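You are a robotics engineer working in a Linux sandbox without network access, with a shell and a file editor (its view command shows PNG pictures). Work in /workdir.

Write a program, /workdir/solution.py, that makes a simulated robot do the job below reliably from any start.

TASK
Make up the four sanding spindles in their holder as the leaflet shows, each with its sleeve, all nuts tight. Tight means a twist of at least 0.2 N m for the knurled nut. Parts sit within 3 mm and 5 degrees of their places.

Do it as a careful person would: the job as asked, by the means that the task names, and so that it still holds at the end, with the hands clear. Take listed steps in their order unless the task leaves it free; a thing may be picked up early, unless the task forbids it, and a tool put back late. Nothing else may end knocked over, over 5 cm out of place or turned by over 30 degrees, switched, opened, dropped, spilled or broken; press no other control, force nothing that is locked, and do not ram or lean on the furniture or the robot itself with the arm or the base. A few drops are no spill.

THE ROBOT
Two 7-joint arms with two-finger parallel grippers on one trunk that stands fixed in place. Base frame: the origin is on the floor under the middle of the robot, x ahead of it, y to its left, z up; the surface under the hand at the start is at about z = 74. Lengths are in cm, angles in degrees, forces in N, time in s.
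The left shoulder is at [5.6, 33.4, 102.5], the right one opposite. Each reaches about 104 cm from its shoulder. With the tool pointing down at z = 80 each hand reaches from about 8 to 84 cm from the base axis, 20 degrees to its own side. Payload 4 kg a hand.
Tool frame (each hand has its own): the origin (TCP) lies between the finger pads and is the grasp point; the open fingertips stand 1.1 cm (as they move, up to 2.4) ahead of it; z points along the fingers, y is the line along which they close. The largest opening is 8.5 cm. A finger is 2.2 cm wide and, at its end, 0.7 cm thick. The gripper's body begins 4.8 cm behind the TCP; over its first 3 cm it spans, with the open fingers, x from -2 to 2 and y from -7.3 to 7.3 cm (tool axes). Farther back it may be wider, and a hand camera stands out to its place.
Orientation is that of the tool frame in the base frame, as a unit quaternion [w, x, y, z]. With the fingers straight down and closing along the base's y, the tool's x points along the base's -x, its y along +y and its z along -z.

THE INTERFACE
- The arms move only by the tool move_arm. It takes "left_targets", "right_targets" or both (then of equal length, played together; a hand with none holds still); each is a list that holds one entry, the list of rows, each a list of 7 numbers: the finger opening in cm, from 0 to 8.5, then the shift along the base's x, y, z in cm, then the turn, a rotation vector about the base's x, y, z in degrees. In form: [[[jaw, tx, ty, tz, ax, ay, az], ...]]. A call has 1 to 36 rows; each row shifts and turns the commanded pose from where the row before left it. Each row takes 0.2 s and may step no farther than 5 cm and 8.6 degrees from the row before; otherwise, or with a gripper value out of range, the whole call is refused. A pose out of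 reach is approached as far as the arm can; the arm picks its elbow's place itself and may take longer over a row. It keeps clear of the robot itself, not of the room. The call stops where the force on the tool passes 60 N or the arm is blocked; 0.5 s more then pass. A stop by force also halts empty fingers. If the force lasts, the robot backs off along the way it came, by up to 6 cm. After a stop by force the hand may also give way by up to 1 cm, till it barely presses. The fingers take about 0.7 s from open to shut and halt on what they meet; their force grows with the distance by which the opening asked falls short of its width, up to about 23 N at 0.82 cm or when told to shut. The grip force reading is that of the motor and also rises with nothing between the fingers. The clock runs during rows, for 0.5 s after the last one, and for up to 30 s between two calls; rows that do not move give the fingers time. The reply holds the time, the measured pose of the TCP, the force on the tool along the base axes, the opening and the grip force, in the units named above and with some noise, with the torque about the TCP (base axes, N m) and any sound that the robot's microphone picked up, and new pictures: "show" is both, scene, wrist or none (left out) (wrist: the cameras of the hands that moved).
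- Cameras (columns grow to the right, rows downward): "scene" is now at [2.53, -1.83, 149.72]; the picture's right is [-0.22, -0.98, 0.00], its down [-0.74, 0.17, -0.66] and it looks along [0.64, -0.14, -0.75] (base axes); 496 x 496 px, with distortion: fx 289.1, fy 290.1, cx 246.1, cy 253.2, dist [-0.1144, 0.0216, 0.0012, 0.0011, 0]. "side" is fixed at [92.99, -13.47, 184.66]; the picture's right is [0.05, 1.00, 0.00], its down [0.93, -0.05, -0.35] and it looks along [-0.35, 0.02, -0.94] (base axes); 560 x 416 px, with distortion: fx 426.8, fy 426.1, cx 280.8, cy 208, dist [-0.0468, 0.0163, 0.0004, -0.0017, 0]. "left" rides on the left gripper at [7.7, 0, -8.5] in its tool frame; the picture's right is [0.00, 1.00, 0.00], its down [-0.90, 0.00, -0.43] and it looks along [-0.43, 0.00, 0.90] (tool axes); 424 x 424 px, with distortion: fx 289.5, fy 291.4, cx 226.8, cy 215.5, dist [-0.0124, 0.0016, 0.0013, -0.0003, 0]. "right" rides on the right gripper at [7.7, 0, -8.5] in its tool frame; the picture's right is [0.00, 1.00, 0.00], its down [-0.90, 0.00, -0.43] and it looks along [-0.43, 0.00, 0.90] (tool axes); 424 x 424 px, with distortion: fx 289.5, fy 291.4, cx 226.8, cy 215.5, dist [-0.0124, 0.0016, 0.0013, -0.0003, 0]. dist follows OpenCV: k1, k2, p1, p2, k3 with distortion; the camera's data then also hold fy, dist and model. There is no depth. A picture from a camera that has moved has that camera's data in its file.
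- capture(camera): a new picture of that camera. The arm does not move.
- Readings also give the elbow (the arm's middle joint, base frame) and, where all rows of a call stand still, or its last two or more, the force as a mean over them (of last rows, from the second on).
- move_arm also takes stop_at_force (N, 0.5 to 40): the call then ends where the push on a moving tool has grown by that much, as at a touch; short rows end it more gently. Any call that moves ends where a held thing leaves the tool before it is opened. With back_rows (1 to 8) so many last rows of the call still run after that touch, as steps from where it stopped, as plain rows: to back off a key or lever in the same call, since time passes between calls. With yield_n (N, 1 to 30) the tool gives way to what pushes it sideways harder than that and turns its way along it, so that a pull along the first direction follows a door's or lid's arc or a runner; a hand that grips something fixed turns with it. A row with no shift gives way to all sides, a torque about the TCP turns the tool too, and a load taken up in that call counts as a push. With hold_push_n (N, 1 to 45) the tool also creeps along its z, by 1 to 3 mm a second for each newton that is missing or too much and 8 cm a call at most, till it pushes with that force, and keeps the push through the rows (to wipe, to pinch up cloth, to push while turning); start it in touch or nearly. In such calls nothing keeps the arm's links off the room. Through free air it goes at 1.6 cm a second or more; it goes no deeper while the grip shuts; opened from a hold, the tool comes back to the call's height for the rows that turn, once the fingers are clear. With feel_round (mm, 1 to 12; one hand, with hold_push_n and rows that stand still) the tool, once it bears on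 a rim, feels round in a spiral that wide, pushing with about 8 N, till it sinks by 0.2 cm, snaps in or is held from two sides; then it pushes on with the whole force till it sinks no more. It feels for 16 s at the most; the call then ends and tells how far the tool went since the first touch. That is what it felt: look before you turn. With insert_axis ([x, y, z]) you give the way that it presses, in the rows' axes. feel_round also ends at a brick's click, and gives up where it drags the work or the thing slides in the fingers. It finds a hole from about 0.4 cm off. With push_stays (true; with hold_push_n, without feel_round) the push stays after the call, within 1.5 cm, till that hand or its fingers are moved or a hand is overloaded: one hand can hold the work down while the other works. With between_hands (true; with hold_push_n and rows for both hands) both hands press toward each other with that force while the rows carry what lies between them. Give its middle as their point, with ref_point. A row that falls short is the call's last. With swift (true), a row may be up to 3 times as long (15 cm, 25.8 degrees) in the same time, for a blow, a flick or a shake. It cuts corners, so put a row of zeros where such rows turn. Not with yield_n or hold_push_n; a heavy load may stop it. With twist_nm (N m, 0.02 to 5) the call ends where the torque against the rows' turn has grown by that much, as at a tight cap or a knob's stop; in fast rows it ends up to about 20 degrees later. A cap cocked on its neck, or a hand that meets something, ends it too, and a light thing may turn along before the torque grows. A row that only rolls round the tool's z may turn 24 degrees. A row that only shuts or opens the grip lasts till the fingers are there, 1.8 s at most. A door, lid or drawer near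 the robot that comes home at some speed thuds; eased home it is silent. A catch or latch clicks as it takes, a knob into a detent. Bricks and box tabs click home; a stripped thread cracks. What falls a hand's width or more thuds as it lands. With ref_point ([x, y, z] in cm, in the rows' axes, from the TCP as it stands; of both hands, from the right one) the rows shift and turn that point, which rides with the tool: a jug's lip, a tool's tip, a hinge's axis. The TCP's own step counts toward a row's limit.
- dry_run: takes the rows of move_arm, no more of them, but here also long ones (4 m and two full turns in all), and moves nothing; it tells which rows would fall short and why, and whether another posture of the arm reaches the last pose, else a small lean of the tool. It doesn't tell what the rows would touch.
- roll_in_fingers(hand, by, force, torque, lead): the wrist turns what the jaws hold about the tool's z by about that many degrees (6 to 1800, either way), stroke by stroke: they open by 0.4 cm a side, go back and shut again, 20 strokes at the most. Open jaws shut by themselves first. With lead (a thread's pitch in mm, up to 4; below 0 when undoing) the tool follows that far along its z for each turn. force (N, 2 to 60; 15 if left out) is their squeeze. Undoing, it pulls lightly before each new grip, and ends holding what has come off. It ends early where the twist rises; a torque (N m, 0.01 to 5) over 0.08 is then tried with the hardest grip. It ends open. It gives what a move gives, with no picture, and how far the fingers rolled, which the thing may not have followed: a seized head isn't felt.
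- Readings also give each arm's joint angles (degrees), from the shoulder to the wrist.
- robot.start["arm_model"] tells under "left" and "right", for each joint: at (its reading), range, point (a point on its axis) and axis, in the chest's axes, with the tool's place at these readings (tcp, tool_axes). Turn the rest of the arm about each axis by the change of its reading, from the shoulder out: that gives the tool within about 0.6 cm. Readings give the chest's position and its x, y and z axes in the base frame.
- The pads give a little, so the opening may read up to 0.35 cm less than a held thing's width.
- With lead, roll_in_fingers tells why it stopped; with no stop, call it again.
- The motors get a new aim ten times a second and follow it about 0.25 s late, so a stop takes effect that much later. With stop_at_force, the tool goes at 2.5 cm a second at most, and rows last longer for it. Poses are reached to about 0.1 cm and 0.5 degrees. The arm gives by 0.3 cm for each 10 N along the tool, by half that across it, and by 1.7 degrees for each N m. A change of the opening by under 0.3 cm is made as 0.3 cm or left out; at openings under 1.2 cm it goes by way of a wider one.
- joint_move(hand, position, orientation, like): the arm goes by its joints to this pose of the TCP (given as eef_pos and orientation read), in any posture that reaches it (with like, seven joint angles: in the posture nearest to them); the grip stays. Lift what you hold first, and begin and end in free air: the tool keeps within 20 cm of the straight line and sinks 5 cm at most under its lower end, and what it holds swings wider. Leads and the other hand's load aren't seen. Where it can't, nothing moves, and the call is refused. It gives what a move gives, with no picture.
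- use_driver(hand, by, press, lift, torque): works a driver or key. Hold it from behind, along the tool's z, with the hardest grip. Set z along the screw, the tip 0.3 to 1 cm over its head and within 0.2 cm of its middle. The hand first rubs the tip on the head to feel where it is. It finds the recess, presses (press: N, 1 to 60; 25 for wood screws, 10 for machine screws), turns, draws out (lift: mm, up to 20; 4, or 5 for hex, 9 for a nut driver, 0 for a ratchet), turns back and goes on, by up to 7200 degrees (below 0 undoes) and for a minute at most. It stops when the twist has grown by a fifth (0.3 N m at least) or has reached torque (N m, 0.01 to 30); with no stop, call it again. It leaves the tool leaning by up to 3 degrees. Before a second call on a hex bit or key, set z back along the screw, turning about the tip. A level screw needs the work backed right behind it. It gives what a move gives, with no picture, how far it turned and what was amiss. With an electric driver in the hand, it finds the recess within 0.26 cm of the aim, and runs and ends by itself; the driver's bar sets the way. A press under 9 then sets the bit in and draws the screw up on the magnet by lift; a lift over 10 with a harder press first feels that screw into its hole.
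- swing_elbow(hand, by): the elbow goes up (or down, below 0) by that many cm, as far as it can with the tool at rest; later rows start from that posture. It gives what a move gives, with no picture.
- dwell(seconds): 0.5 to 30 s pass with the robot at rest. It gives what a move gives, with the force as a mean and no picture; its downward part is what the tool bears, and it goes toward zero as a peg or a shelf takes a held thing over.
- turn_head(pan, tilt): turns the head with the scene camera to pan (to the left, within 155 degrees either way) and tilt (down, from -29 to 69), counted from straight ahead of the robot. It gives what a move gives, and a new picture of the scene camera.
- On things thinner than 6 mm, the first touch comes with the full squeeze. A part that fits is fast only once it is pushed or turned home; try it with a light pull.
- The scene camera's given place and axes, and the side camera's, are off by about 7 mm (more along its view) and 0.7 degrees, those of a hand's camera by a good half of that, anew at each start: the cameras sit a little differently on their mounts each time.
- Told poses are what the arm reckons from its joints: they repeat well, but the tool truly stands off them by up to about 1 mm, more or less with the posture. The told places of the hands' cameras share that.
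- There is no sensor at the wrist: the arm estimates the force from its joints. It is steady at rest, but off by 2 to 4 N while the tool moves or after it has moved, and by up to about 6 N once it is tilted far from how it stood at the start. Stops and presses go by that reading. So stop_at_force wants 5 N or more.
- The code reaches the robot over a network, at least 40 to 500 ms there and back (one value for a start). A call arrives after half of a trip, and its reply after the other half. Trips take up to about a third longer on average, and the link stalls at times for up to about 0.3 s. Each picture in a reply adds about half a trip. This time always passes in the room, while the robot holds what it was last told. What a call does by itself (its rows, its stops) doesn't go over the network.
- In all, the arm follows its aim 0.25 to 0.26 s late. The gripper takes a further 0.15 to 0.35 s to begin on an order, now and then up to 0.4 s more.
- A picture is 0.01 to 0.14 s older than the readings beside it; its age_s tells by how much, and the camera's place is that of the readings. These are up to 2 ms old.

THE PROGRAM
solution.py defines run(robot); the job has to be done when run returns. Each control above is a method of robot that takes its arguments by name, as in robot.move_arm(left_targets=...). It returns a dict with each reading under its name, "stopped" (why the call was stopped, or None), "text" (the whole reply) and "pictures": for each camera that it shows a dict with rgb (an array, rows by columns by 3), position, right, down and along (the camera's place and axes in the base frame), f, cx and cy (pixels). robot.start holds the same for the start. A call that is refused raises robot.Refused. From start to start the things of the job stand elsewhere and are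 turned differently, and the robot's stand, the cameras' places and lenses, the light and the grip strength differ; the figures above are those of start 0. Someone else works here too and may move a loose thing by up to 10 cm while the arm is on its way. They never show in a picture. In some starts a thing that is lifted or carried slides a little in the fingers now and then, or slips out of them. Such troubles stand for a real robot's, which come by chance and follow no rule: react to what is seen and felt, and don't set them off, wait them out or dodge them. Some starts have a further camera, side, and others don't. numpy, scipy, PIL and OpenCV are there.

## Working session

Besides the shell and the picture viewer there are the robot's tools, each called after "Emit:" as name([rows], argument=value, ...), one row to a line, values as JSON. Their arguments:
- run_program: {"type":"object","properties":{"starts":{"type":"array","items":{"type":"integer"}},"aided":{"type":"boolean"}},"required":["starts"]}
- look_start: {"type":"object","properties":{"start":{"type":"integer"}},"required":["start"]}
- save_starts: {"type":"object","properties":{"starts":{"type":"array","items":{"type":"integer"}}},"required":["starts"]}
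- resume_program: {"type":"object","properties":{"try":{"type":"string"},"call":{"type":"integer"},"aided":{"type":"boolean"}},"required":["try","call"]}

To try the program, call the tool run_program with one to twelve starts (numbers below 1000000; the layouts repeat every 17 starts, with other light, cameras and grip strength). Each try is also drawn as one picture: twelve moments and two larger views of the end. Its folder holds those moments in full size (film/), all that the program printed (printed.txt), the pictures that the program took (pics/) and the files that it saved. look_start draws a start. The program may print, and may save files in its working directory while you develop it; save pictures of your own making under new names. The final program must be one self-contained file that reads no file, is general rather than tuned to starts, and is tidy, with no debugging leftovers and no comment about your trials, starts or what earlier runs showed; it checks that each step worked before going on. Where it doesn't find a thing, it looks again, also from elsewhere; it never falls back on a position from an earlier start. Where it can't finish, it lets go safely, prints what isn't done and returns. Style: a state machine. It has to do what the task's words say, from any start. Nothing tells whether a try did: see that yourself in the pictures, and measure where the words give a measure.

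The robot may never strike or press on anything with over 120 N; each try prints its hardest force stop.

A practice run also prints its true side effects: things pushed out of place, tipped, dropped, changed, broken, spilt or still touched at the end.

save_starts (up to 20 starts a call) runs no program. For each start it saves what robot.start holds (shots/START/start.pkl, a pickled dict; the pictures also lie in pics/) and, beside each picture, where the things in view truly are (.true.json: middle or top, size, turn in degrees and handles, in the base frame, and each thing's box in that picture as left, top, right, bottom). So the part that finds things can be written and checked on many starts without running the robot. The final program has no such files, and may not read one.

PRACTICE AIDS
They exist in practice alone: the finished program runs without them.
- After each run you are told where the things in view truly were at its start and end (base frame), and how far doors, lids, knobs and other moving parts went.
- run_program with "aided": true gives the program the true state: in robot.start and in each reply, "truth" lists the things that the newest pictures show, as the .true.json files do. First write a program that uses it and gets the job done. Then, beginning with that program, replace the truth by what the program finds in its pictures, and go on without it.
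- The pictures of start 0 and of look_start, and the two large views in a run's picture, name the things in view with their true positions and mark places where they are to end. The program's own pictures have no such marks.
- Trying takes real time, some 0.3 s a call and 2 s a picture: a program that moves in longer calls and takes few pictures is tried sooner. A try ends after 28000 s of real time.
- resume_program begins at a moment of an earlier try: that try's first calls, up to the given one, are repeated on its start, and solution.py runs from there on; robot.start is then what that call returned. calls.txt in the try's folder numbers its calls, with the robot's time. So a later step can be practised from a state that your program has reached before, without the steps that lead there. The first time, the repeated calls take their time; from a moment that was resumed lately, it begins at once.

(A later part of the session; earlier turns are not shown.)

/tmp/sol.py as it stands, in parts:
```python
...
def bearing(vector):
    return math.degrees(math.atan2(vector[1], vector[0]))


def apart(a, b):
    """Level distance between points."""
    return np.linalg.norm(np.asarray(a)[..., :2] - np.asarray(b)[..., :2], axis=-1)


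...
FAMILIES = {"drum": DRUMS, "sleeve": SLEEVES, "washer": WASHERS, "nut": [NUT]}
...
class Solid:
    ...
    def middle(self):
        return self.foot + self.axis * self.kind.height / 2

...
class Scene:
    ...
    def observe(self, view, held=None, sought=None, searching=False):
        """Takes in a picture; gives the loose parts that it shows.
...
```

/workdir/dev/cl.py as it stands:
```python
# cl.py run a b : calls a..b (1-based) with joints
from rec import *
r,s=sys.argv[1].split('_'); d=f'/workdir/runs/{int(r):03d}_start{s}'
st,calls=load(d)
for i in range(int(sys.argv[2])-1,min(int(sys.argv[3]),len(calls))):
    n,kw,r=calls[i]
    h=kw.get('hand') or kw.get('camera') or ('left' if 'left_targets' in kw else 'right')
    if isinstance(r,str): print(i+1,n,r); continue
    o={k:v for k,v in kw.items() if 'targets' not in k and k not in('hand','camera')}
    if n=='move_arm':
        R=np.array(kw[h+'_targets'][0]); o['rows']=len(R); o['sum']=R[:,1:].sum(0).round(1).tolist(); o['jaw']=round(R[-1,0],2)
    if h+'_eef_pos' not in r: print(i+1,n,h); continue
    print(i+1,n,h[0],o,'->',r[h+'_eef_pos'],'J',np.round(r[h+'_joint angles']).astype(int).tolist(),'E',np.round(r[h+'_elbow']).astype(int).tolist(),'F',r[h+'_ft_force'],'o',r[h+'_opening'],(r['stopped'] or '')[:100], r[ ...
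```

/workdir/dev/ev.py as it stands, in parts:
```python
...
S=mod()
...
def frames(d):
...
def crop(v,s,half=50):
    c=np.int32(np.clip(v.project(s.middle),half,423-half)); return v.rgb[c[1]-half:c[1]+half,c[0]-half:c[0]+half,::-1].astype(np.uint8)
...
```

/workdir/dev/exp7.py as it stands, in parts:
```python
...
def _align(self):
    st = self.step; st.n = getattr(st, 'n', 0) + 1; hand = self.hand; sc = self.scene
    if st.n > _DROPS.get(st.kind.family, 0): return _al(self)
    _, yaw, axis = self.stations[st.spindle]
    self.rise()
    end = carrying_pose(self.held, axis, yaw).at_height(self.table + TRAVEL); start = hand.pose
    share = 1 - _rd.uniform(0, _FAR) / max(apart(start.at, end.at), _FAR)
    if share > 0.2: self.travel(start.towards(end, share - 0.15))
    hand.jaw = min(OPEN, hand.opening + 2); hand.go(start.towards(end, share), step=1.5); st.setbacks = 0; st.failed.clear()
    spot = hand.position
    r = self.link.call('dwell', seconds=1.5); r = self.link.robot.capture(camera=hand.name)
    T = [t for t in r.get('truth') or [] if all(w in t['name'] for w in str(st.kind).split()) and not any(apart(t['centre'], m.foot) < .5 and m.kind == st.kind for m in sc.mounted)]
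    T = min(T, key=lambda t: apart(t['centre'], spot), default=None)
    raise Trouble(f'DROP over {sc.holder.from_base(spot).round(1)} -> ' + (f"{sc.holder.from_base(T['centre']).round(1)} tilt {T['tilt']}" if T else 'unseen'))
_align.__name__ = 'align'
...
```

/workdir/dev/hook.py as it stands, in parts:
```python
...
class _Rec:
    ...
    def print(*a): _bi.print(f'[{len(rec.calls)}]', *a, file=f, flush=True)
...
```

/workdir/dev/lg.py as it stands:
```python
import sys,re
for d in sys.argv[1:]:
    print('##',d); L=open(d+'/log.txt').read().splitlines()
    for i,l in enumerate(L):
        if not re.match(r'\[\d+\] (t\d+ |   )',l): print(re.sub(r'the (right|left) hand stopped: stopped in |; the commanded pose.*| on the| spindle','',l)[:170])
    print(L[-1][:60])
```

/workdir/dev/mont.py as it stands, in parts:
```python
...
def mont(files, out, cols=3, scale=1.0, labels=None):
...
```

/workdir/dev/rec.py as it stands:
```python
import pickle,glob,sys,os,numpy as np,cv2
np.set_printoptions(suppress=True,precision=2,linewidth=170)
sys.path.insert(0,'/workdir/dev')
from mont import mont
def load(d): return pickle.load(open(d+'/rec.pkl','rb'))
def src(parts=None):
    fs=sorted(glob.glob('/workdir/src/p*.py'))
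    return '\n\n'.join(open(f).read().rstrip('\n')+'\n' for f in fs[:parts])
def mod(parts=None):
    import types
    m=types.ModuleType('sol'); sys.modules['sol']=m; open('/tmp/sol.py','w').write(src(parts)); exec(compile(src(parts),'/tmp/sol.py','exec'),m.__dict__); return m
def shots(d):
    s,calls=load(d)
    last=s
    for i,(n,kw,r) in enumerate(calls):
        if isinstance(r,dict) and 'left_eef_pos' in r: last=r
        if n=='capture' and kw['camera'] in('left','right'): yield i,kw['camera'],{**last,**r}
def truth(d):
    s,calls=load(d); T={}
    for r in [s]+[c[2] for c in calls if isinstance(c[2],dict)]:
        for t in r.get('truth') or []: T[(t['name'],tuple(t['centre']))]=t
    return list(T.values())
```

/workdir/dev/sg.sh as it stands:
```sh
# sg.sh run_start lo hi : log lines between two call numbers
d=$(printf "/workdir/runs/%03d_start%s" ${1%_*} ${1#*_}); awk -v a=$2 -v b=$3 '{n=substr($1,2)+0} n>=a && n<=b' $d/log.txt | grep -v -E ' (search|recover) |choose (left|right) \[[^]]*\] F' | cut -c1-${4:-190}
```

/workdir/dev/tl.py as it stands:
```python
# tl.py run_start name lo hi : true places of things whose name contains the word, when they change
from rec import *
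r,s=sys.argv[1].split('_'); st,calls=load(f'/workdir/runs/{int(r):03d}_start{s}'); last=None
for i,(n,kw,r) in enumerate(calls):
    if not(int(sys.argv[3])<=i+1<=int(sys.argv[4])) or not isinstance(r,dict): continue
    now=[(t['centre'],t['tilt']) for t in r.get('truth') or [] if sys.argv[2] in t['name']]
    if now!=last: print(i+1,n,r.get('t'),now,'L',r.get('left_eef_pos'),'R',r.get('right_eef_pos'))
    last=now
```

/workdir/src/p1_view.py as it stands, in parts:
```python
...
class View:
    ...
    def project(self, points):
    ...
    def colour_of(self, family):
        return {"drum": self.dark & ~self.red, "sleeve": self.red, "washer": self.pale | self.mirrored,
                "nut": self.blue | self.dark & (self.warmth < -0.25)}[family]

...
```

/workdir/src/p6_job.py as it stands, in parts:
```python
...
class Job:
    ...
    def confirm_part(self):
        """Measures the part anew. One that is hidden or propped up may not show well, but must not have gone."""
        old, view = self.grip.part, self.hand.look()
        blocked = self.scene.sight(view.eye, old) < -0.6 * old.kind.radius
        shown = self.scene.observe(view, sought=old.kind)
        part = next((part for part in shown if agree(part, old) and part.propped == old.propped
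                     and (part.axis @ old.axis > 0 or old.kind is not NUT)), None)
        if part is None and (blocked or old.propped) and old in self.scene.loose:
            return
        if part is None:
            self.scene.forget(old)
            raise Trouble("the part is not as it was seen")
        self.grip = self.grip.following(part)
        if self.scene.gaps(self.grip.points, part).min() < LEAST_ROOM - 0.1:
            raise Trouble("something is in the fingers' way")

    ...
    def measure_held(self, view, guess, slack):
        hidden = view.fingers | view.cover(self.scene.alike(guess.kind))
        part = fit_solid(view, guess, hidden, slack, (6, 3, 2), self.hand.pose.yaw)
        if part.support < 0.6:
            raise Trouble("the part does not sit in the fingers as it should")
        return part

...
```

Emit:
run_program(starts=[79,80,81,82,83,84], aided=true)

```text
start 79: the program ran to its end; ended at 2938 s after 1564 calls; force stops 0; side effects: none; picture: runs/027_start79/film.png
truly, at the start (base frame, cm): thin sanding sleeve middle [48.6, 25.0, 76.5], turned 68.0 degrees; small sanding sleeve middle [47.8, -60.8, 76.5], turned 136.0 degrees; small rubber drum middle [50.2, -22.7, 76.5], turned 90.0 degrees; small washer middle [63.8, 13.0, 76.3], turned -114.0 degrees; medium sanding sleeve middle [73.3, -32.5, 76.5], turned 70.0 degrees; medium rubber drum middle [41.4, -57.9, 76.5], turned -97.0 degrees; medium washer middle [61.4, 7.7, 76.3], turned -114.0 degrees; large sanding sleeve middle [75.9, -45.9, 76.5], turned 71.0 degrees; large rubber drum middle [54.6, -52.8, 76.5], turned -2.0 degrees; large washer middle [66.3, 18.7, 76.3], turned -114.0 degrees; knurled nut middle [52.5, -29.2, 74.7],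 turned 19.0 degrees; knurled nut middle [43.6, -26.1, 74.7], turned 16.0 degrees; knurled nut middle [44.7, -3.6, 74.7], turned -128.0 degrees; knurled nut middle [39.5, 10.0, 74.7], turned -14.0 degrees; washer stand middle [62.9, 11.0, 75.4], turned -114.0 degrees
truly, at the end (base frame, cm): thin sanding sleeve middle [62.8, -12.0, 79.7], turned 105.0 degrees; small sanding sleeve middle [62.8, -18.9, 79.7], turned -141.0 degrees; small washer middle [62.8, -19.0, 82.3], turned 76.0 degrees; medium sanding sleeve middle [62.9, -26.9, 79.7], turned 124.0 degrees; medium rubber drum middle [62.8, -27.0, 79.7], turned -81.0 degrees; medium washer middle [62.9, -26.9, 82.3], turned 144.0 degrees; large sanding sleeve middle [62.7, -35.8, 79.7], turned -169.0 degrees; large rubber drum middle [62.8, -35.8, 79.7], turned -126.0 degrees; large washer middle [62.9, -35.7, 82.3], turned 152.0 degrees; knurled nut middle [62.8, -27.0, 83.2], turned 132.0 degrees; knurled nut middle [47.5, -15.2, 75.4], turned 114.0 degrees; knurled nut middle [39.5, 10.0, 74.7], turned -14.0 degrees; washer stand middle [62.9, 11.0, 75.4], turned -114.0 degrees

start 80: the program ran to its end; ended at 2316 s after 1428 calls; force stops 0; side effects: none; picture: runs/027_start80/film.png
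truly, at the start (base frame, cm): thin sanding sleeve middle [73.1, 1.4, 76.5], turned -75.0 degrees; small sanding sleeve middle [57.5, -75.0, 76.5], turned -177.0 degrees; small rubber drum middle [69.8, -65.2, 76.5], turned -78.0 degrees; small washer middle [66.0, 10.3, 76.3], turned -89.0 degrees; medium sanding sleeve middle [72.7, -44.6, 76.5], turned 94.0 degrees; medium rubber drum middle [48.6, -46.5, 76.5], turned 134.0 degrees; medium washer middle [66.1, 4.5, 76.3], turned -89.0 degrees; large sanding sleeve middle [73.2, -25.0, 76.5], turned -177.0 degrees; large rubber drum middle [58.3, -58.7, 76.5], turned 97.0 degrees; large washer middle [65.9, 16.6, 76.3], turned -89.0 degrees; knurled nut middle [60.4, 8.2, 74.7], turned -179.0 degrees; knurled nut middle [74.2, -5.8, 74.7], turned 97.0 degrees; knurled nut middle [38.8, -9.7, 74.7], turned -172.0 degrees; knurled nut middle [52.2, -13.8, 74.7], turned -101.0 degrees; washer stand middle [66.0, 8.1, 75.4], turned -89.0 degrees
truly, at the end (base frame, cm): thin sanding sleeve middle [62.8, -17.0, 79.7], turned 43.0 degrees; small sanding sleeve middle [62.9, -24.0, 79.7], turned 60.0 degrees; small rubber drum middle [62.8, -24.0, 79.7], turned -78.0 degrees; small washer middle [62.8, -24.0, 82.3], turned -165.0 degrees; medium sanding sleeve middle [62.9, -32.0, 79.7], turned -148.0 degrees; medium rubber drum middle [62.8, -32.0, 79.7], turned 166.0 degrees; medium washer middle [62.8, -32.0, 82.3], turned 72.0 degrees; large sanding sleeve middle [62.8, -40.9, 79.7], turned 122.0 degrees; large rubber drum middle [62.8, -40.8, 79.7], turned -81.0 degrees; large washer middle [62.8, -40.8, 82.3], turned 65.0 degrees; knurled nut middle [53.9, -38.3, 74.7], turned 86.0 degrees; knurled nut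 middle [74.2, -5.8, 74.7], turned 97.0 degrees; knurled nut middle [55.3, -26.1, 74.7], turned -156.0 degrees; knurled nut middle [62.8, -32.0, 83.2], turned 136.0 degrees; washer stand middle [66.0, 8.2, 75.4], turned -89.0 degrees

start 81: the program ran to its end; ended at 2207 s after 1161 calls; force stops 0; side effects: sp nut0 is still touched; picture: runs/027_start81/film.png
truly, at the start (base frame, cm): thin sanding sleeve middle [62.0, -11.2, 76.5], turned 58.0 degrees; small sanding sleeve middle [30.2, -22.8, 76.5], turned -160.0 degrees; small rubber drum middle [70.6, -36.5, 76.5], turned 91.0 degrees; small washer middle [46.0, 17.4, 76.3], turned -97.0 degrees; medium sanding sleeve middle [57.8, -49.5, 76.5], turned -10.0 degrees; medium rubber drum middle [42.8, -47.0, 76.5], turned 3.0 degrees; medium washer middle [45.3, 11.7, 76.3], turned -97.0 degrees; large sanding sleeve middle [67.3, -28.8, 76.5], turned 138.0 degrees; large rubber drum middle [59.0, -66.2, 76.5], turned 104.0 degrees; large washer middle [46.7, 23.7, 76.3], turned -97.0 degrees; knurled nut middle [63.2, 12.7, 74.7], turned -112.0 degrees; knurled nut middle [46.9, -20.7, 74.7], turned 43.0 degrees; knurled nut middle [35.0, 16.8, 74.7], turned 89.0 degrees; knurled nut middle [66.5, 34.1, 74.7], turned 158.0 degrees; washer stand middle [45.8, 15.2, 75.4], turned -97.0 degrees
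truly, at the end (base frame, cm): thin sanding sleeve middle [52.8, -2.0, 79.7], turned -45.0 degrees; small sanding sleeve middle [30.2, -22.8, 76.5], turned -160.0 degrees; small rubber drum middle [60.4, -11.7, 75.2], turned -170.0 degrees; small washer middle [46.0, 17.4, 76.3], turned -97.0 degrees; medium sanding sleeve middle [52.7, -17.0, 79.7], turned 75.0 degrees; medium rubber drum middle [52.8, -17.0, 79.7], turned -38.0 degrees; medium washer middle [52.8, -16.9, 82.3], turned 55.0 degrees; large sanding sleeve middle [52.9, -25.8, 79.7], turned 18.0 degrees; large rubber drum middle [52.8, -25.8, 79.7], turned -50.0 degrees; large washer middle [52.8, -25.7, 82.3], turned -145.0 degrees; knurled nut middle [16.9, -17.7, 74.9], turned 0.0 degrees; knurled nut middle [52.8, -17.0, 83.2], turned 74.0 degrees; knurled nut middle [48.9, -16.6, 77.5], turned -178.0 degrees; knurled nut middle [73.0, -10.0, 75.4], turned 36.0 degrees; washer stand middle [45.7, 15.2, 75.4], turned -97.0 degrees

start 82: the program ran to its end; ended at 2596 s after 1572 calls; force stops 0; side effects: none; picture: runs/027_start82/film.png
truly, at the start (base frame, cm): thin sanding sleeve middle [66.4, -9.8, 76.5], turned -59.0 degrees; small sanding sleeve middle [59.9, -42.0, 76.5], turned -17.0 degrees; small rubber drum middle [84.5, -45.4, 76.5], turned -117.0 degrees; small washer middle [65.0, 14.7, 76.3], turned -97.0 degrees; medium sanding sleeve middle [69.3, -28.4, 76.5], turned 151.0 degrees; medium rubber drum middle [48.0, -44.8, 76.5], turned 154.0 degrees; medium washer middle [64.4, 9.0, 76.3], turned -97.0 degrees; large sanding sleeve middle [45.5, -33.7, 76.5], turned 114.0 degrees; large rubber drum middle [34.5, -44.0, 76.5], turned -155.0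 degrees; large washer middle [65.8, 21.0, 76.3], turned -97.0 degrees; knurled nut middle [45.1, -20.7, 74.7], turned 121.0 degrees; knurled nut middle [71.1, -18.7, 74.7], turned -114.0 degrees; knurled nut middle [50.1, -5.9, 74.7], turned -96.0 degrees; knurled nut middle [44.9, 19.1, 74.7], turned -107.0 degrees; leaflet middle [85.3, -10.5, 87.3], turned -92.0 degrees; washer stand middle [64.8, 12.5, 75.4], turned -97.0 degrees
truly, at the end (base frame, cm): thin sanding sleeve middle [57.8, -7.0, 79.7], turned -117.0 degrees; small sanding sleeve middle [57.8, -14.0, 79.7], turned -174.0 degrees; small rubber drum middle [57.8, -14.0, 79.7], turned -35.0 degrees; small washer middle [52.9, -15.3, 75.1], turned -42.0 degrees; medium sanding sleeve middle [57.8, -22.1, 79.7], turned -37.0 degrees; medium rubber drum middle [57.8, -22.0, 79.7], turned -61.0 degrees; medium washer middle [57.8, -21.9, 82.3], turned 18.0 degrees; large sanding sleeve middle [57.8, -30.7, 79.7], turned -59.0 degrees; large rubber drum middle [57.8, -30.8, 79.7], turned 166.0 degrees; large washer middle [57.8, -30.7, 82.3], turned 98.0 degrees; knurled nut middle [57.8, -22.0, 83.2], turned 2.0 degrees; knurled nut middle [71.8, -22.3, 74.7], turned 136.0 degrees; knurled nut middle [55.6, -17.3, 77.5], turned -144.0 degrees; knurled nut middle [55.3, -19.6, 77.8], turned -77.0 degrees; washer stand middle [64.7, 12.5, 75.4], turned -97.0 degrees

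start 83: the program ran to its end; ended at 3090 s after 1467 calls; force stops 0; side effects: none; picture: runs/027_start83/film.png
truly, at the start (base frame, cm): thin sanding sleeve middle [54.1, 34.3, 76.5], turned -118.0 degrees; small sanding sleeve middle [37.1, -23.8, 76.5], turned -9.0 degrees; small rubber drum middle [44.1, -5.2, 76.5], turned 130.0 degrees; small washer middle [73.2, 28.1, 76.3], turned -120.0 degrees; medium sanding sleeve middle [69.6, -24.1, 76.5], turned -171.0 degrees; medium rubber drum middle [52.4, -28.5, 76.5], turned -30.0 degrees; medium washer middle [70.3, 23.0, 76.3], turned -120.0 degrees; large sanding sleeve middle [73.5, -58.0, 76.5], turned -60.0 degrees; large rubber drum middle [49.4, -43.8, 76.5], turned 89.0 degrees; large washer middle [76.3, 33.5, 76.3], turned -120.0 degrees; knurled nut middle [47.3, 0.5, 74.7], turned 80.0 degrees; knurled nut middle [50.1, 22.4, 74.7], turned 115.0 degrees; knurled nut middle [58.6, 29.8, 74.7], turned -114.0 degrees; knurled nut middle [34.0, -3.7, 74.7], turned 76.0 degrees
truly, at the end (base frame, cm): thin sanding sleeve middle [57.8, 3.1, 79.7], turned -81.0 degrees; small sanding sleeve middle [57.8, -3.9, 79.7], turned 70.0 degrees; small washer middle [57.8, -3.9, 82.3], turned -14.0 degrees; medium sanding sleeve middle [57.9, -12.0, 79.7], turned -101.0 degrees; medium rubber drum middle [57.8, -12.0, 79.7], turned 122.0 degrees; medium washer middle [57.8, -11.9, 82.3], turned -105.0 degrees; large sanding sleeve middle [57.9, -20.8, 79.7], turned -124.0 degrees; large rubber drum middle [57.8, -20.8, 79.7], turned 145.0 degrees; large washer middle [57.8, -20.7, 82.3], turned 74.0 degrees; knurled nut middle [57.8, -12.0, 83.2], turned 145.0 degrees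; knurled nut middle [50.1, 22.4, 74.7], turned 115.0 degrees; knurled nut middle [58.6, 29.8, 74.7], turned -114.0 degrees; knurled nut middle [43.2, -18.0, 75.4], turned -167.0 degrees; washer stand middle [72.1, 26.1, 75.4], turned -120.0 degrees

start 84: the program ran to its end; ended at 2401 s after 1405 calls; force stops 0; side effects: none; picture: runs/027_start84/film.png
truly, at the start (base frame, cm): thin sanding sleeve middle [60.0, 15.5, 76.5], turned 20.0 degrees; small sanding sleeve middle [70.2, -53.4, 76.5], turned -5.0 degrees; small rubber drum middle [46.1, -66.5, 76.5], turned 170.0 degrees; small washer middle [71.2, 13.6, 76.3], turned -81.0 degrees; medium sanding sleeve middle [79.1, -49.6, 76.5], turned 86.0 degrees; medium rubber drum middle [59.5, -51.4, 76.5], turned -95.0 degrees; medium washer middle [72.1, 7.9, 76.3], turned -81.0 degrees; large sanding sleeve middle [70.3, -42.0, 76.5], turned -18.0 degrees; large rubber drum middle [46.4, -34.1, 76.5], turned 82.0 degrees; large washer middle [70.2, 19.8, 76.3], turned -81.0 degrees; knurled nut middle [51.1, -0.7, 74.7], turned 63.0 degrees; knurled nut middle [56.3, -12.4, 74.7], turned -157.0 degrees; knurled nut middle [51.8, -23.5, 74.7], turned 159.0 degrees; knurled nut middle [73.4, -4.6, 74.7], turned -117.0 degrees; washer stand middle [71.5, 11.4, 75.4], turned -81.0 degrees
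truly, at the end (base frame, cm): thin sanding sleeve middle [62.8, -12.0, 79.7], turned 135.0 degrees; small sanding sleeve middle [62.8, -19.0, 79.7], turned -148.0 degrees; small rubber drum middle [62.8, -19.0, 79.7], turned -33.0 degrees; small washer middle [62.8, -18.9, 82.3], turned 14.0 degrees; medium sanding sleeve middle [62.8, -27.0, 79.7], turned -80.0 degrees; medium rubber drum middle [62.8, -27.0, 79.7], turned -149.0 degrees; medium washer middle [62.8, -26.9, 82.3], turned 2.0 degrees; large sanding sleeve middle [62.8, -35.7, 79.7], turned -81.0 degrees; large rubber drum middle [62.8, -35.8, 79.7], turned -172.0 degrees; large washer middle [62.8, -35.7, 82.3], turned 86.0 degrees; knurled nut middle [56.2, -13.9, 74.7], turned 96.0 degrees; knurled nut middle [56.0, -10.0, 74.7], turned 146.0 degrees; knurled nut middle [58.8, -24.4, 77.5], turned -44.0 degrees; knurled nut middle [62.8, -27.0, 83.2], turned 7.0 degrees
```

```bash
cd /workdir; python3 dev/lg.py runs/027* | sed 's/the part is not as it was seen/NAS/; s/the part does not sit in the fingers as it should/NSIT/; s/DROP over/D/' | cut -c1-130
```

```text
## runs/027_start79
[82] small drum small: D [ 8.5 -4.9 17.1] -> [10.1 -6.   2.6] tilt 41
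[189] medium drum medium: D [22.8 -5.4 16.9] -> [ 45.7 -20.7   1.9] tilt 90
[268] large drum large: D [28.7 -2.4 16.9] -> [51.  -3.2  2.5] tilt 90
[389] thin sleeve thin: D [-0.1 -7.3 17.2] -> [-0.4 -8.4  2.5] tilt 0
[436] small sleeve small: D [14.  -2.6 17.2] -> [18.1 -4.1  5.3] tilt 0
[448] small sleeve small: NAS
[521] medium sleeve medium: D [15.2  0.4 17. ] -> [13.9 11.7  2.1] tilt 90
[640] large sleeve large: D [24.2  0.  17. ] -> [40.4 -4.7  2.7] tilt 90
[745] small washer small: D [ 6.9 -4.5 17. ] -> [ 6.9 -7.7  0.1] tilt 180
[777] small washer small: D [ 6.8 -3.2 17. ] -> [ 8.5 -4.   2.9] tilt 0
[829] small washer small: D [ 6.3 -9.1 16.9] -> [ 6.2 -9.6  0.1] tilt 0
[876] medium washer medium: D [12.1 -0.2 16.9] -> [11.1 -1.4  2.9] tilt 180
[928] medium washer medium: D [13.8 -1.7 17. ] -> [12.3 -3.4  2.9] tilt 0
[953] medium washer medium: the fingers shut to 2.64 cm, not part
[998] medium washer medium: D [14.1 -1.3 17. ] -> [11.7 -8.2  0.1] tilt 0
[1087] large washer large: D [17.7 -4.8 17. ] -> [16.5 -4.2  3. ] tilt 11
[1107] large washer large: row 2 (right hand): the held thing left the tool
[1136] large washer large: D [18.  -5.2 17. ] -> [17.9 -3.4  3.1] tilt 9
[1155] large washer large: the fingers shut to 3.84 cm, not part
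[1177] large washer large: the fingers shut to 3.88 cm, not part
[1196] large washer large: something is in the fingers' way
[1220] large washer large: NSIT
[1245] large washer large: D [24.  -0.8 17. ] -> [33.2 -9.8  0.1] tilt 180
[1297] nut medium: D [ 14.6 -11.8  17.1] -> [ 17.2 -10.1   0.7] tilt 0
[1321] nut medium: D [14.6 -0.1 17. ] -> [ 17.4 -10.1   0.7] tilt 0
[1343] nut medium: D [16.6 -6.4 17.1] -> [ 11.4 -17.2   0.7] tilt 180
[1410] nut medium: D [ 14.3 -10.7  17. ] -> unseen
[1562] All fours are made up; twists felt at the nuts: 0.41 N m.
[1564] t2938 finish right [ 32.86 -55.96 102.06] F[0.2, 1.5,
## runs/027_start80
[92] small drum small: D [ 6.5 -0.3 17. ] -> [-33.9 -20.7   1.2] tilt 90
[199] medium drum medium: D [19.4 -4.1 16.8] -> [ 22.8 -27.5   1.9] tilt 90
[275] large drum large: D [30.3 -1.7 16.7] -> unseen
[368] thin sleeve thin: D [ 3.  -6.5 17. ] -> unseen
[410] small sleeve small: NAS
[426] small sleeve small: D [17.8 -1.2 17. ] -> unseen
[517] medium sleeve medium: D [20.4  4.1 16.8] -> unseen
[607] large sleeve large: D [15.6  5.4 17.1] -> [19.1  7.6  2.7] tilt 90
[722] small washer small: D [ 7.  -5.7 16.9] -> [ 7.3 -6.3  0.1] tilt 0
[749] small washer small: NSIT
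[774] small washer small: D [ 8.1 -7.4 17. ] -> [ 8.1 -8.2  0.1] tilt 0
[799] small washer small: D [ 7.  -0.4 17. ] -> [-3.9 -6.9  0.1] tilt 180
[882] medium washer medium: D [13.2 -3.4 17. ] -> [ 15.3 -11.3   0.1] tilt 0
[914] medium washer medium: D [15.1 -2.1 17.1] -> [12.5 -6.3  0.1] tilt 180
[941] medium washer medium: NSIT
[967] medium washer medium: D [14.9 -0.1 17. ] -> [ 11.  -17.1   0.1] tilt 180
[1053] large washer large: D [16.8 -6.7 17. ] -> [16.1 -7.5  0.1] tilt 0
[1078] large washer large: D [17.9 -5.8 17. ] -> [16.1 -7.5  0.1] tilt 180
[1104] large washer large: D [18.5 -5.5 17. ] -> [17.5 -6.9  0.1] tilt 180
[1123] large washer large: NSIT
[1169] nut medium: D [10.4 -5.1 17. ] -> [ 9.1 -7.5  0.7] tilt 0
[1196] nut medium: D [ 9.3 -3.2 17.1] -> [ 9.1 -7.5  0.7] tilt 0
[1222] nut medium: D [ 3.6 -0.7 16.9] -> [ 9.1 -7.5  0.7] tilt 0
[1248] nut medium: D [11.8 -1.1 17. ] -> [ 9.1 -7.5  0.7] tilt 0
[1427] All fours are made up; twists felt at the nuts: 0.33 N m.
[1428] t2316 finish right [ 32.9  -56.   101.94] F[3.3, -0.3
## runs/027_start81
[84] small drum small: D [11.8  3.3 16.9] -> [9.6 7.5 1.2] tilt 90
[110] small drum small: NAS
[154] small drum small: found no such part within reach
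[170] medium drum medium: D [18.  -1.  16.9] -> [ -4.5 -17.5   1.9] tilt 90
[256] large drum large: D [28.8  0.6 17. ] -> [33.4 20.4  2.5] tilt 0
[316] thin sleeve thin: D [ 0.8  0.6 16.9] -> [ 4.  10.6  0.8] tilt 90
[413] medium sleeve medium: D [17.5  0.4 16.9] -> [21.8 11.1  2.1] tilt 90
[522] large sleeve large: D [24.1  0.4 17.1] -> [27.7 11.6  2.5] tilt 180
[605] medium washer medium: D [14.2 -3.3 16.9] -> [ 10.6 -12.2   0.1] tilt 0
[636] medium washer medium: D [13.6 -3.8 17. ] -> [13.6 -4.1  2.9] tilt 0
[697] medium washer medium: D [13.3 -7.7 17. ] -> [13.  -8.2  0.1] tilt 0
[735] large washer large: NAS
[775] large washer large: D [22.5 -1.5 17. ] -> [  9.8 -14.4   0.1] tilt 0
[805] large washer large: D [16.4 -7.8 17. ] -> [15.5 -8.4  0.1] tilt 0
[828] large washer large: D [15.8 -8.1 17. ] -> [15.7 -8.2  0.1] tilt 0
[900] nut medium: D [14.2 -9.8 16.9] -> [14.3 -9.5  0.7] tilt 0
[924] nut medium: D [14.9 -1.7 17. ] -> [18.9 -5.8  0.7] tilt 0
[975] nut medium: D [14.7 -3.5 17.2] -> [14.7 -4.   3.5] tilt 0
[1026] nut medium: D [15.2  2.5 17.2] -> [14.7 -4.   3.5] tilt 0
[1045] nut medium: NSIT
[1159] Not done: small drum small; small sleeve small; small washer small
[1161] t2206 finish right [ 33.07 -56.13 101.98] F[0.8, -1.8
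## runs/027_start82
[102] small drum small: row 9 (right hand): the held thing left the tool
[154] medium drum medium: D [19.1 -1.9 16.8] -> [ 9.2 -6.9  1.9] tilt 90
[180] medium drum medium: row 7 (right hand): the held thing left the tool
[265] large drum large: D [24.5 -0.3 17. ] -> [36.7  3.   2.5] tilt 90
[284] large drum large: something is in the fingers' way
[295] large drum large: NSIT
[374] thin sleeve thin: D [ 0.9  3.  17.1] -> [-2.   7.6  0.8] tilt 90
[491] small sleeve small: D [10.   0.1 17.1] -> [11.2  2.6  4.5] tilt 95
[517] small sleeve small: NSIT
[592] medium sleeve medium: D [17.1  3.9 17.1] -> [16.9  9.5  2.1] tilt 90
[694] large sleeve large: D [25.6 -8.  17.2] -> [ 37.1 -19.    2.7] tilt 90
[797] small washer small: D [ 7.  -2.3 16.9] -> [ 6.8 -2.9  2.9] tilt 0
[856] small washer small: D [ 7.  -1.8 16.9] -> [ 8.3 -4.9  1.1] tilt 115
[912] small washer small: NAS
[969] small washer small: found no such part within reach
[1011] medium washer medium: D [10.5 -7.4 17. ] -> [10.2 -7.2  0.1] tilt 0
[1035] medium washer medium: D [13.7 -2.1 17. ] -> [13.2 -6.9  0.1] tilt 0
[1066] medium washer medium: D [13.5 -6.  16.9] -> [16.6 -7.1  0.1] tilt 180
[1116] large washer large: row 4 (left hand): the held thing left the tool
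[1154] large washer large: NAS
[1178] large washer large: D [19.5 -6.  16.9] -> [18.1 -7.5  0.1] tilt 0
[1204] large washer large: D [21.4 -3.  17. ] -> [21.2 -3.1  4.8] tilt 55
[1266] large washer large: D [26.3 -0.2 17.1] -> [36.1  3.   0.1] tilt 180
[1323] nut medium: D [13.5 -0.8 17. ] -> [10.7 -2.3  3.5] tilt 180
[1344] nut medium: D [12.8  9.1 17. ] -> [16.1  7.6  0.7] tilt 0
[1356] nut medium: NAS
[1374] nut medium: D [15.4  2.1 17.1] -> [10.7 -2.3  3.5] tilt 180
[1422] nut medium: D [12.9 -2.7 17. ] -> [12.6 -2.5  3.8] tilt 24
[1570] Not done: small washer small
[1572] t2596 finish right [ 32.95 -56.01 102.  ] F[-1.8, 0.3
## runs/027_start83
[85] small drum small: D [ 7.5 -5.5 16.9] -> [ 16.1 -23.9   1.2] tilt 90
[95] small drum small: NAS
[167] medium drum medium: D [22.4 -2.3 16.9] -> unseen
[234] large drum large: row 7 (right hand): the held thing left the tool
[344] thin sleeve thin: D [ 3.1 -4.5 17. ] -> unseen
[398] small sleeve small: row 6 (right hand): the held thing left the tool
[445] medium sleeve medium: row 6 (right hand): the held thing left the tool
[492] large sleeve large: row 7 (right hand): the held thing left the tool
[517] large sleeve large: D [29.6  0.5 16.9] -> [35.3  0.4  2.7] tilt 90
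[628] small washer small: row 4 (left hand): the held thing left the tool
[659] small washer small: D [ 9.6 -4.9 17. ] -> [ 8.1 -8.9  0.1] tilt 0
[689] small washer small: D [ 7.  -1.1 17. ] -> [ 7.7 -2.8  2.9] tilt 180
[753] small washer small: D [ 8.9 -4.  17. ] -> [  9.1 -11.4   0.1] tilt 0
[781] small washer small: row 6 (right hand): the held thing left the tool
[845] medium washer medium: row 4 (left hand): the held thing left the tool
[861] medium washer medium: NAS
[902] medium washer medium: the fingers shut to 2.64 cm, not part
[934] medium washer medium: D [11.9 -2.2 17. ] -> [11.6 -2.4  2.9] tilt 180
[960] medium washer medium: row 2 (right hand): the held thing left the tool
[1010] medium washer medium: D [15.  -9.6 16.9] -> unseen
[1030] medium washer medium: row 10 (right hand): the held thing left the tool
[1051] medium washer medium: row 5 (right hand): the held thing left the tool
[1089] large washer large: the left hand stopped: out of reach
[1144] large washer large: D [ 23.4 -10.2  17.1] -> [ 23.7 -10.6   0.1] tilt 0
[1168] large washer large: D [23.7 -5.  16.9] -> [23.6 -7.6  0.1] tilt 0
[1202] large washer large: D [23.6 -5.4 17.1] -> [ 23.5 -10.1   0.1] tilt 0
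[1264] nut medium: D [12.  -8.2 17. ] -> [ 17.2 -11.7   0.7] tilt 0
[1288] nut medium: D [ 17.1 -11.3  16.9] -> [ 10.7 -20.5   0.7] tilt 180
[1309] nut medium: D [11.4 -3.1 17. ] -> [ 10.7 -20.5   0.7] tilt 180
[1352] nut medium: D [ 10.5 -10.6  17. ] -> [  9.9 -12.5   0.7] tilt 0
[1465] All fours are made up; twists felt at the nuts: 0.46 N m.
[1467] t3090 finish right [ 33.07 -56.06 102.09] F[0.0, -1.3
## runs/027_start84
[82] small drum small: D [17.9 -4.  17. ] -> [23.8 -6.   2.6] tilt 0
[138] medium drum medium: D [17.  -0.4 17. ] -> [13.8 -9.7  2. ] tilt 90
[241] large drum large: D [23.3 -5.  16.8] -> [21.8 -9.5  2.6] tilt 90
[362] thin sleeve thin: D [-1.2 -9.4 17.2] -> [-1.3 -9.9  2.6] tilt 0
[415] small sleeve small: D [15.7  1.8 17. ] -> [18.7  2.5  5.4] tilt 0
[509] medium sleeve medium: D [14.5 -0.5 17.1] -> [ 16.6 -25.6   2.2] tilt 90
[582] large sleeve large: D [26.   2.7 17. ] -> [37.2 11.4  2.6] tilt 180
[683] small washer small: D [ 6.  -1.4 17. ] -> [ 5.1 -2.9  3. ] tilt 0
[734] small washer small: D [ 5.3 -2.9 17. ] -> [ 5.1 -3.6  4.1] tilt 90
[763] small washer small: the fingers shut to 1.32 cm, not part
[787] small washer small: NSIT
[815] small washer small: D [ 3.4 -6.7 17. ] -> [ 2.3 -7.   0.2] tilt 0
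[921] medium washer medium: D [16.9 -9.6 16.7] -> [ 16.8 -10.    0.2] tilt 0
[944] medium washer medium: D [ 16.9 -10.1  17. ] -> [ 16.8 -10.1   0.2] tilt 0
[967] medium washer medium: D [16.4 -6.9 17. ] -> [16.1 -6.4  0.2] tilt 0
[986] medium washer medium: NSIT
[1062] large washer large: D [21.3 -7.2 17. ] -> [20.6 -8.5  0.2] tilt 0
[1088] large washer large: D [23.2 -1.5 16.9] -> [21.7 -5.9  1.7] tilt 140
[1140] large washer large: D [25.  -2.6 16.9] -> [26.  -7.2  0.2] tilt 0
[1199] nut medium: D [ 7.8 -3.3 16.9] -> [ 1.9 -6.6  0.8] tilt 0
[1224] nut medium: D [13.9 -2.6 17. ] -> [12.4 -4.   3.6] tilt 180
[1268] nut medium: D [23.5  0.  17. ] -> [12.4 -4.   3.6] tilt 180
[1294] nut medium: D [22.6 -0.3 17. ] -> [12.4 -4.   3.6] tilt 180
[1403] All fours are made up; twists felt at the nuts: 0.53 N m.
[1405] t2401 finish right [ 32.96 -56.02 102.08] F[-4.2, -1.
```

```bash
cd /workdir; sh dev/sg.sh 27_81 84 156 | cut -c1-150 | awk '!/sees \[\]/' | head -20; python3 dev/tl.py 27_81 'small rubber' 84 112 | cut -c1-100 | tail -4; echo; sh dev/sg.sh 27_82 856 970 | cut -c1-150| awk '!/sees \[\]/' | head; echo; sh dev/sg.sh 27_79 928 1000 | cut -c1-150| awk '!/sees \[\]/' | head -22; python3 dev/cl.py 27_79 945 954 | cut -c1-220
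```

```text
[84] small drum on the small spindle: DROP over [11.8  3.3 16.9] -> [9.6 7.5 1.2] tilt 90
[87]    on spindle None
[89]    on spindle None
[91]    on spindle None
[91] t164 check right [52.9  -8.99 91.03] F[-0.6, -1.4, 1.1]
[108]    sees ['[ 78.17 -78.38  76.51] t0 y0 s0.69']
[108] t197 choose right [ 78.17 -78.38  74.01] w175 l30 c4.0
[110] small drum on the small spindle: the part is not as it was seen
[154] small drum on the small spindle: found no such part within reach
[154] t287 next_step ===== medium drum on the medium spindle
[154] t287 choose right [ 42.78 -46.96  74.01] w165 l0 c0.0
[156]    sees ['[ 42.8  -47.01  76.51] t0 y0 s1.00']
84 capture None [([60.3, -11.6, 75.2], 90)] L None R None

[856] small washer on the small spindle: DROP over [ 7.  -1.8 16.9] -> [ 8.3 -4.9  1.1] tilt 115
[859]    on spindle None
[861]    on spindle None
[863]    on spindle None
[863] t1371 check right [ 57.82 -13.99  90.97] F[-2.0, 0.1, 0.6]
[906]    sees ['[64.79 20.14 76.35] t0 y0 s0.78']
[906] t1438 choose left [64.79 20.14 76.2 ] w165 l0 c3.3
[912] small washer on the small spindle: the part is not as it was seen
[969] small washer on the small spindle: found no such part within reach
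[969] t1538 next_step ===== medium washer on the medium spindle

[928] medium washer on the medium spindle: DROP over [13.8 -1.7 17. ] -> [12.3 -3.4  2.9] tilt 0
[931]    on spindle None
[933]    on spindle None
[935]    on spindle None
[935] t1685 check right [ 62.79 -26.9   90.95] F[-0.6, 0.9, 1.0]
[940]    sees ['[ 59.33 -24.27  76.93] t0 y0 P s0.80']
[943]    sees ['[ 59.36 -24.31  76.93] t0 y0 P s1.00']
[943] t1701 choose right [ 59.36 -24.31  76.78] w195 l10 c7.0
[945]    sees ['[ 59.33 -24.34  76.93] t0 y0 P s0.95']
[947]    sees ['[ 59.33 -24.3   76.93] t0 y0 P s0.86']
[947] t1709 approach right [ 59.08 -24.31  81.78] F[-0.8, 0.7, 1.3]
[953] medium washer on the medium spindle: the fingers shut to 2.64 cm, not on the part
[959]    sees ['[ 59.62 -24.34  76.93] t0 y0 P s0.90']
[962]    sees ['[ 59.63 -24.36  76.93] t0 y0 P s0.99']
[962] t1736 choose right [ 59.63 -24.36  76.78] w86 l0 c7.2
[965]    sees ['[ 59.68 -24.36  76.93] t0 y0 P s0.93']
[967]    sees ['[ 59.67 -24.39  76.93] t0 y0 P s0.79']
[967] t1745 approach right [ 59.55 -23.77  81.77] F[-1.3, 0.3, 1.1]
[973] t1754 measure_held [ 59.66 -24.4   76.78] d[-0.01 -0.01  0.  ] tilt 0.0 g-0.07 s0.91 v0.80 o3.64 gf24.4
[973] t1754 grasp right [ 59.5  -23.81  79.09] F[0.2, 0.9, 3.2] foot 2.80
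[980]    let go at -0.02 F[-1.7, 0.0, -0.6]
[982] t1775 set_down right [ 49.58 -17.84  91.01] F[-1.5, -1.2, 1.3]
945 capture right
946 move_arm r {'rows': 7, 'sum': [-0.0, -0.0, -9.2, -0.0, -0.0, -0.0], 'jaw': np.float64(5.3)} -> [59.08, -24.31, 81.78] J [18, 40, 11, 97, -8, 34, -9] E [32, -25, 135] F [-0.8, 0.7, 1.3] o 5.32  
947 capture right
948 move_arm r {'rows': 1, 'sum': [0.0, 0.0, 0.0, -0.0, -0.0, 0.0], 'jaw': np.float64(5.3)} -> [59.05, -24.3, 81.79] J [18, 40, 11, 97, -8, 34, -9] E [32, -25, 135] F [-1.1, 0.6, 1.0] o 5.32  
949 move_arm r {'stop_at_force': 9.0, 'rows': 6, 'sum': [0.0, 0.0, -2.5, -0.0, -0.0, -0.0], 'jaw': np.float64(5.3)} -> [59.08, -24.22, 79.25] J [17, 42, 10, 98, -9, 31, -8] E [33, -25, 134] F [-0.9, 0.9, 0.9] o 5.32  
950 move_arm r {'stop_at_force': 6.0, 'rows': 12, 'sum': [0.0, 0.0, -0.9, 0.0, 0.0, 0.0], 'jaw': np.float64(5.3)} -> [59.13, -24.21, 78.95] J [17, 42, 10, 98, -9, 30, -8] E [33, -25, 133] F [-0.8, 1.5, 2.2] o 5.32 stoppe
951 move_arm r {'stop_at_force': 6.0, 'rows': 8, 'sum': [0.0, 0.0, -0.6, 0.0, 0.0, 0.0], 'jaw': np.float64(5.3)} -> [59.13, -24.24, 78.94] J [17, 42, 10, 98, -9, 30, -8] E [33, -25, 133] F [-0.9, 1.6, 1.7] o 5.32 stopped
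952 move_arm r {'rows': 1, 'sum': [-0.1, -0.0, 0.2, -0.4, 0.1, -0.3], 'jaw': np.float64(5.3)} -> [58.97, -24.27, 79.19] J [18, 42, 11, 98, -8, 31, -9] E [33, -25, 134] F [-0.6, 1.9, 0.6] o 5.32  
953 move_arm r {'rows': 1, 'sum': [0.0, 0.0, 0.0, 0.0, 0.0, 0.0], 'jaw': np.float64(2.6)} -> [59.03, -24.24, 79.54] J [18, 42, 11, 98, -8, 31, -10] E [33, -25, 134] F [-1.8, 2.0, 5.0] o 2.64  
954 move_arm r {'rows': 1, 'sum': [0.0, 0.0, 0.0, 0.0, 0.0, 0.0], 'jaw': np.float64(5.3)} -> [59.02, -24.23, 79.55] J [18, 42, 11, 98, -8, 32, -10] E [33, -25, 134] F [-1.3, 1.8, 0.1] o 5.36  
```

```bash
cd /workdir/dev; cat > st.py <<'EOF'
# st.py run_start lo hi family index [x y z]: a search replayed, with crops and masks
from ev import *
d,lo,hi,k=sys.argv[1],int(sys.argv[2]),int(sys.argv[3]),S.FAMILIES[sys.argv[4]][int(sys.argv[5])]
r,s=d.split('_'); sc0=None; ims=[]; at=np.array(sys.argv[6:9],float)
for v,sc in frames(f'/workdir/runs/{int(r):03d}_start{s}'):
    if not lo<=v.i<=hi: continue
    if sc0 is None: sc0=sc; sc0.mounted=[m for m in sc.mounted if m.foot[2]>77.1 and m.t['tilt']<10]
    t=sorted([t for t in v.T if t.kind==k],key=lambda t:S.apart(t.middle,at) if len(at) else 0)
    sh=[p for p in sc0.observe(v,sought=k,searching=True) if p.kind==k]
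    print(v.i,v.eye.round(0),t and (t[0].middle,t[0].t['tilt']),[(p.middle.round(2),round(p.tilt),round(S.bearing(p.axis)),round(p.support,2),round(p.visible,2)) for p in sh])
    if t and S.apart(t[0].middle,v.eye)<30:
        ims.append((cv2.resize(crop(v,t[0],50),None,fx=2,fy=2),str(v.i)))
        m=(v.colour_of(k.family)*255).astype(np.uint8); c=np.int32(np.clip(v.project(t[0].middle),50,423-50)); m=m[c[1]-50:c[1]+50,c[0]-50:c[0]+50]
        ims.append((cv2.resize(np.dstack([m]*3),None,fx=2,fy=2),str(v.i)))
mont([i[0] for i in ims[:24]],'/workdir/dev/m.png',6,1,[i[1] for i in ims[:24]])
EOF
python3 st.py 27_81 92 135 drum 0 | sed 's/np.float64//g;s/array//g' | cut -c1-200; cp m.png m2.png; python3 st.py 27_82 864 935 washer 0 | sed 's/np.float64//g;s/array//g' | cut -c1-200
```

```text
95 [ 60. -19. 106.] (([ 60.3, -11.6,  75.2]), 90) []
97 [ 62. -12. 106.] (([ 60.3, -11.6,  75.2]), 90) []
100 [ 56.  -7. 106.] (([ 60.3, -11.6,  75.2]), 90) []
102 [ 51. -12. 117.] (([ 60.3, -11.6,  75.2]), 90) []
105 [ 53. -36. 116.] (([ 60.3, -11.6,  75.2]), 90) []
108 [ 51. -60. 117.] (([ 60.3, -11.6,  75.2]), 90) [(([ 78.17, -78.38,  76.51]), 0, 0, (0.69), (1.0))]
110 [ 80. -79. 102.] (([ 60.3, -11.6,  75.2]), 90) []
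113 [ 80. -80. 107.] (([ 60.3, -11.6,  75.2]), 90) []
117 [ 51. -12. 117.] (([ 60.3, -11.6,  75.2]), 90) []
120 [ 53. -36. 116.] (([ 60.3, -11.6,  75.2]), 90) []
122 [ 51. -60. 117.] (([ 60.3, -11.6,  75.2]), 90) []
125 [ 75. -60. 117.] (([ 60.3, -11.6,  75.2]), 90) []
127 [ 75. -36. 117.] (([ 60.3, -11.6,  75.2]), 90) []
129 [ 75. -12. 117.] (([ 60.3, -11.6,  75.2]), 90) []
134 [ 75.   6. 117.] (([ 60.3, -11.6,  75.2]), 90) []
865 [ 60. -19. 106.] (([ 52.9, -15.3,  75.1]), 115) []
867 [ 62. -12. 106.] (([ 52.9, -15.3,  75.1]), 115) []
870 [ 56.  -8. 106.] (([ 52.9, -15.3,  75.1]), 115) []
872 [ 51. -12. 117.] (([ 52.9, -15.3,  75.1]), 115) []
875 [ 53. -36. 117.] (([ 52.9, -15.3,  75.1]), 115) []
877 [ 51. -60. 117.] (([ 52.9, -15.3,  75.1]), 115) []
880 [ 75. -60. 117.] (([ 52.9, -15.3,  75.1]), 115) []
883 [ 75. -36. 118.] (([ 52.9, -15.3,  75.1]), 115) []
885 [ 75. -12. 118.] (([ 52.9, -15.3,  75.1]), 115) []
890 [ 75.   6. 116.] (([ 52.9, -15.3,  75.1]), 115) []
892 [ 75.  24. 116.] (([ 52.9, -15.3,  75.1]), 115) []
894 [ 61.  22. 117.] (([ 52.9, -15.3,  75.1]), 115) []
896 [ 52.  22. 116.] (([ 52.9, -15.3,  75.1]), 115) []
898 [ 51.   2. 117.] (([ 52.9, -15.3,  75.1]), 115) []
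900 [ 61.   2. 117.] (([ 52.9, -15.3,  75.1]), 115) []
906 [ 61. -12. 117.] (([ 52.9, -15.3,  75.1]), 115) [(([64.79, 20.14, 76.37]), 0, 0, (0.78), (0.56))]
912 [71. 17. 99.] (([ 52.9, -15.3,  75.1]), 115) []
917 [ 68.  25. 105.] (([ 52.9, -15.3,  75.1]), 115) []
920 [ 71.  19. 105.] (([ 52.9, -15.3,  75.1]), 115) []
924 [ 66.  14. 105.] (([ 52.9, -15.3,  75.1]), 115) []
931 [ 51. -12. 118.] (([ 52.9, -15.3,  75.1]), 115) []
934 [ 53. -36. 117.] (([ 52.9, -15.3,  75.1]), 115) []
```

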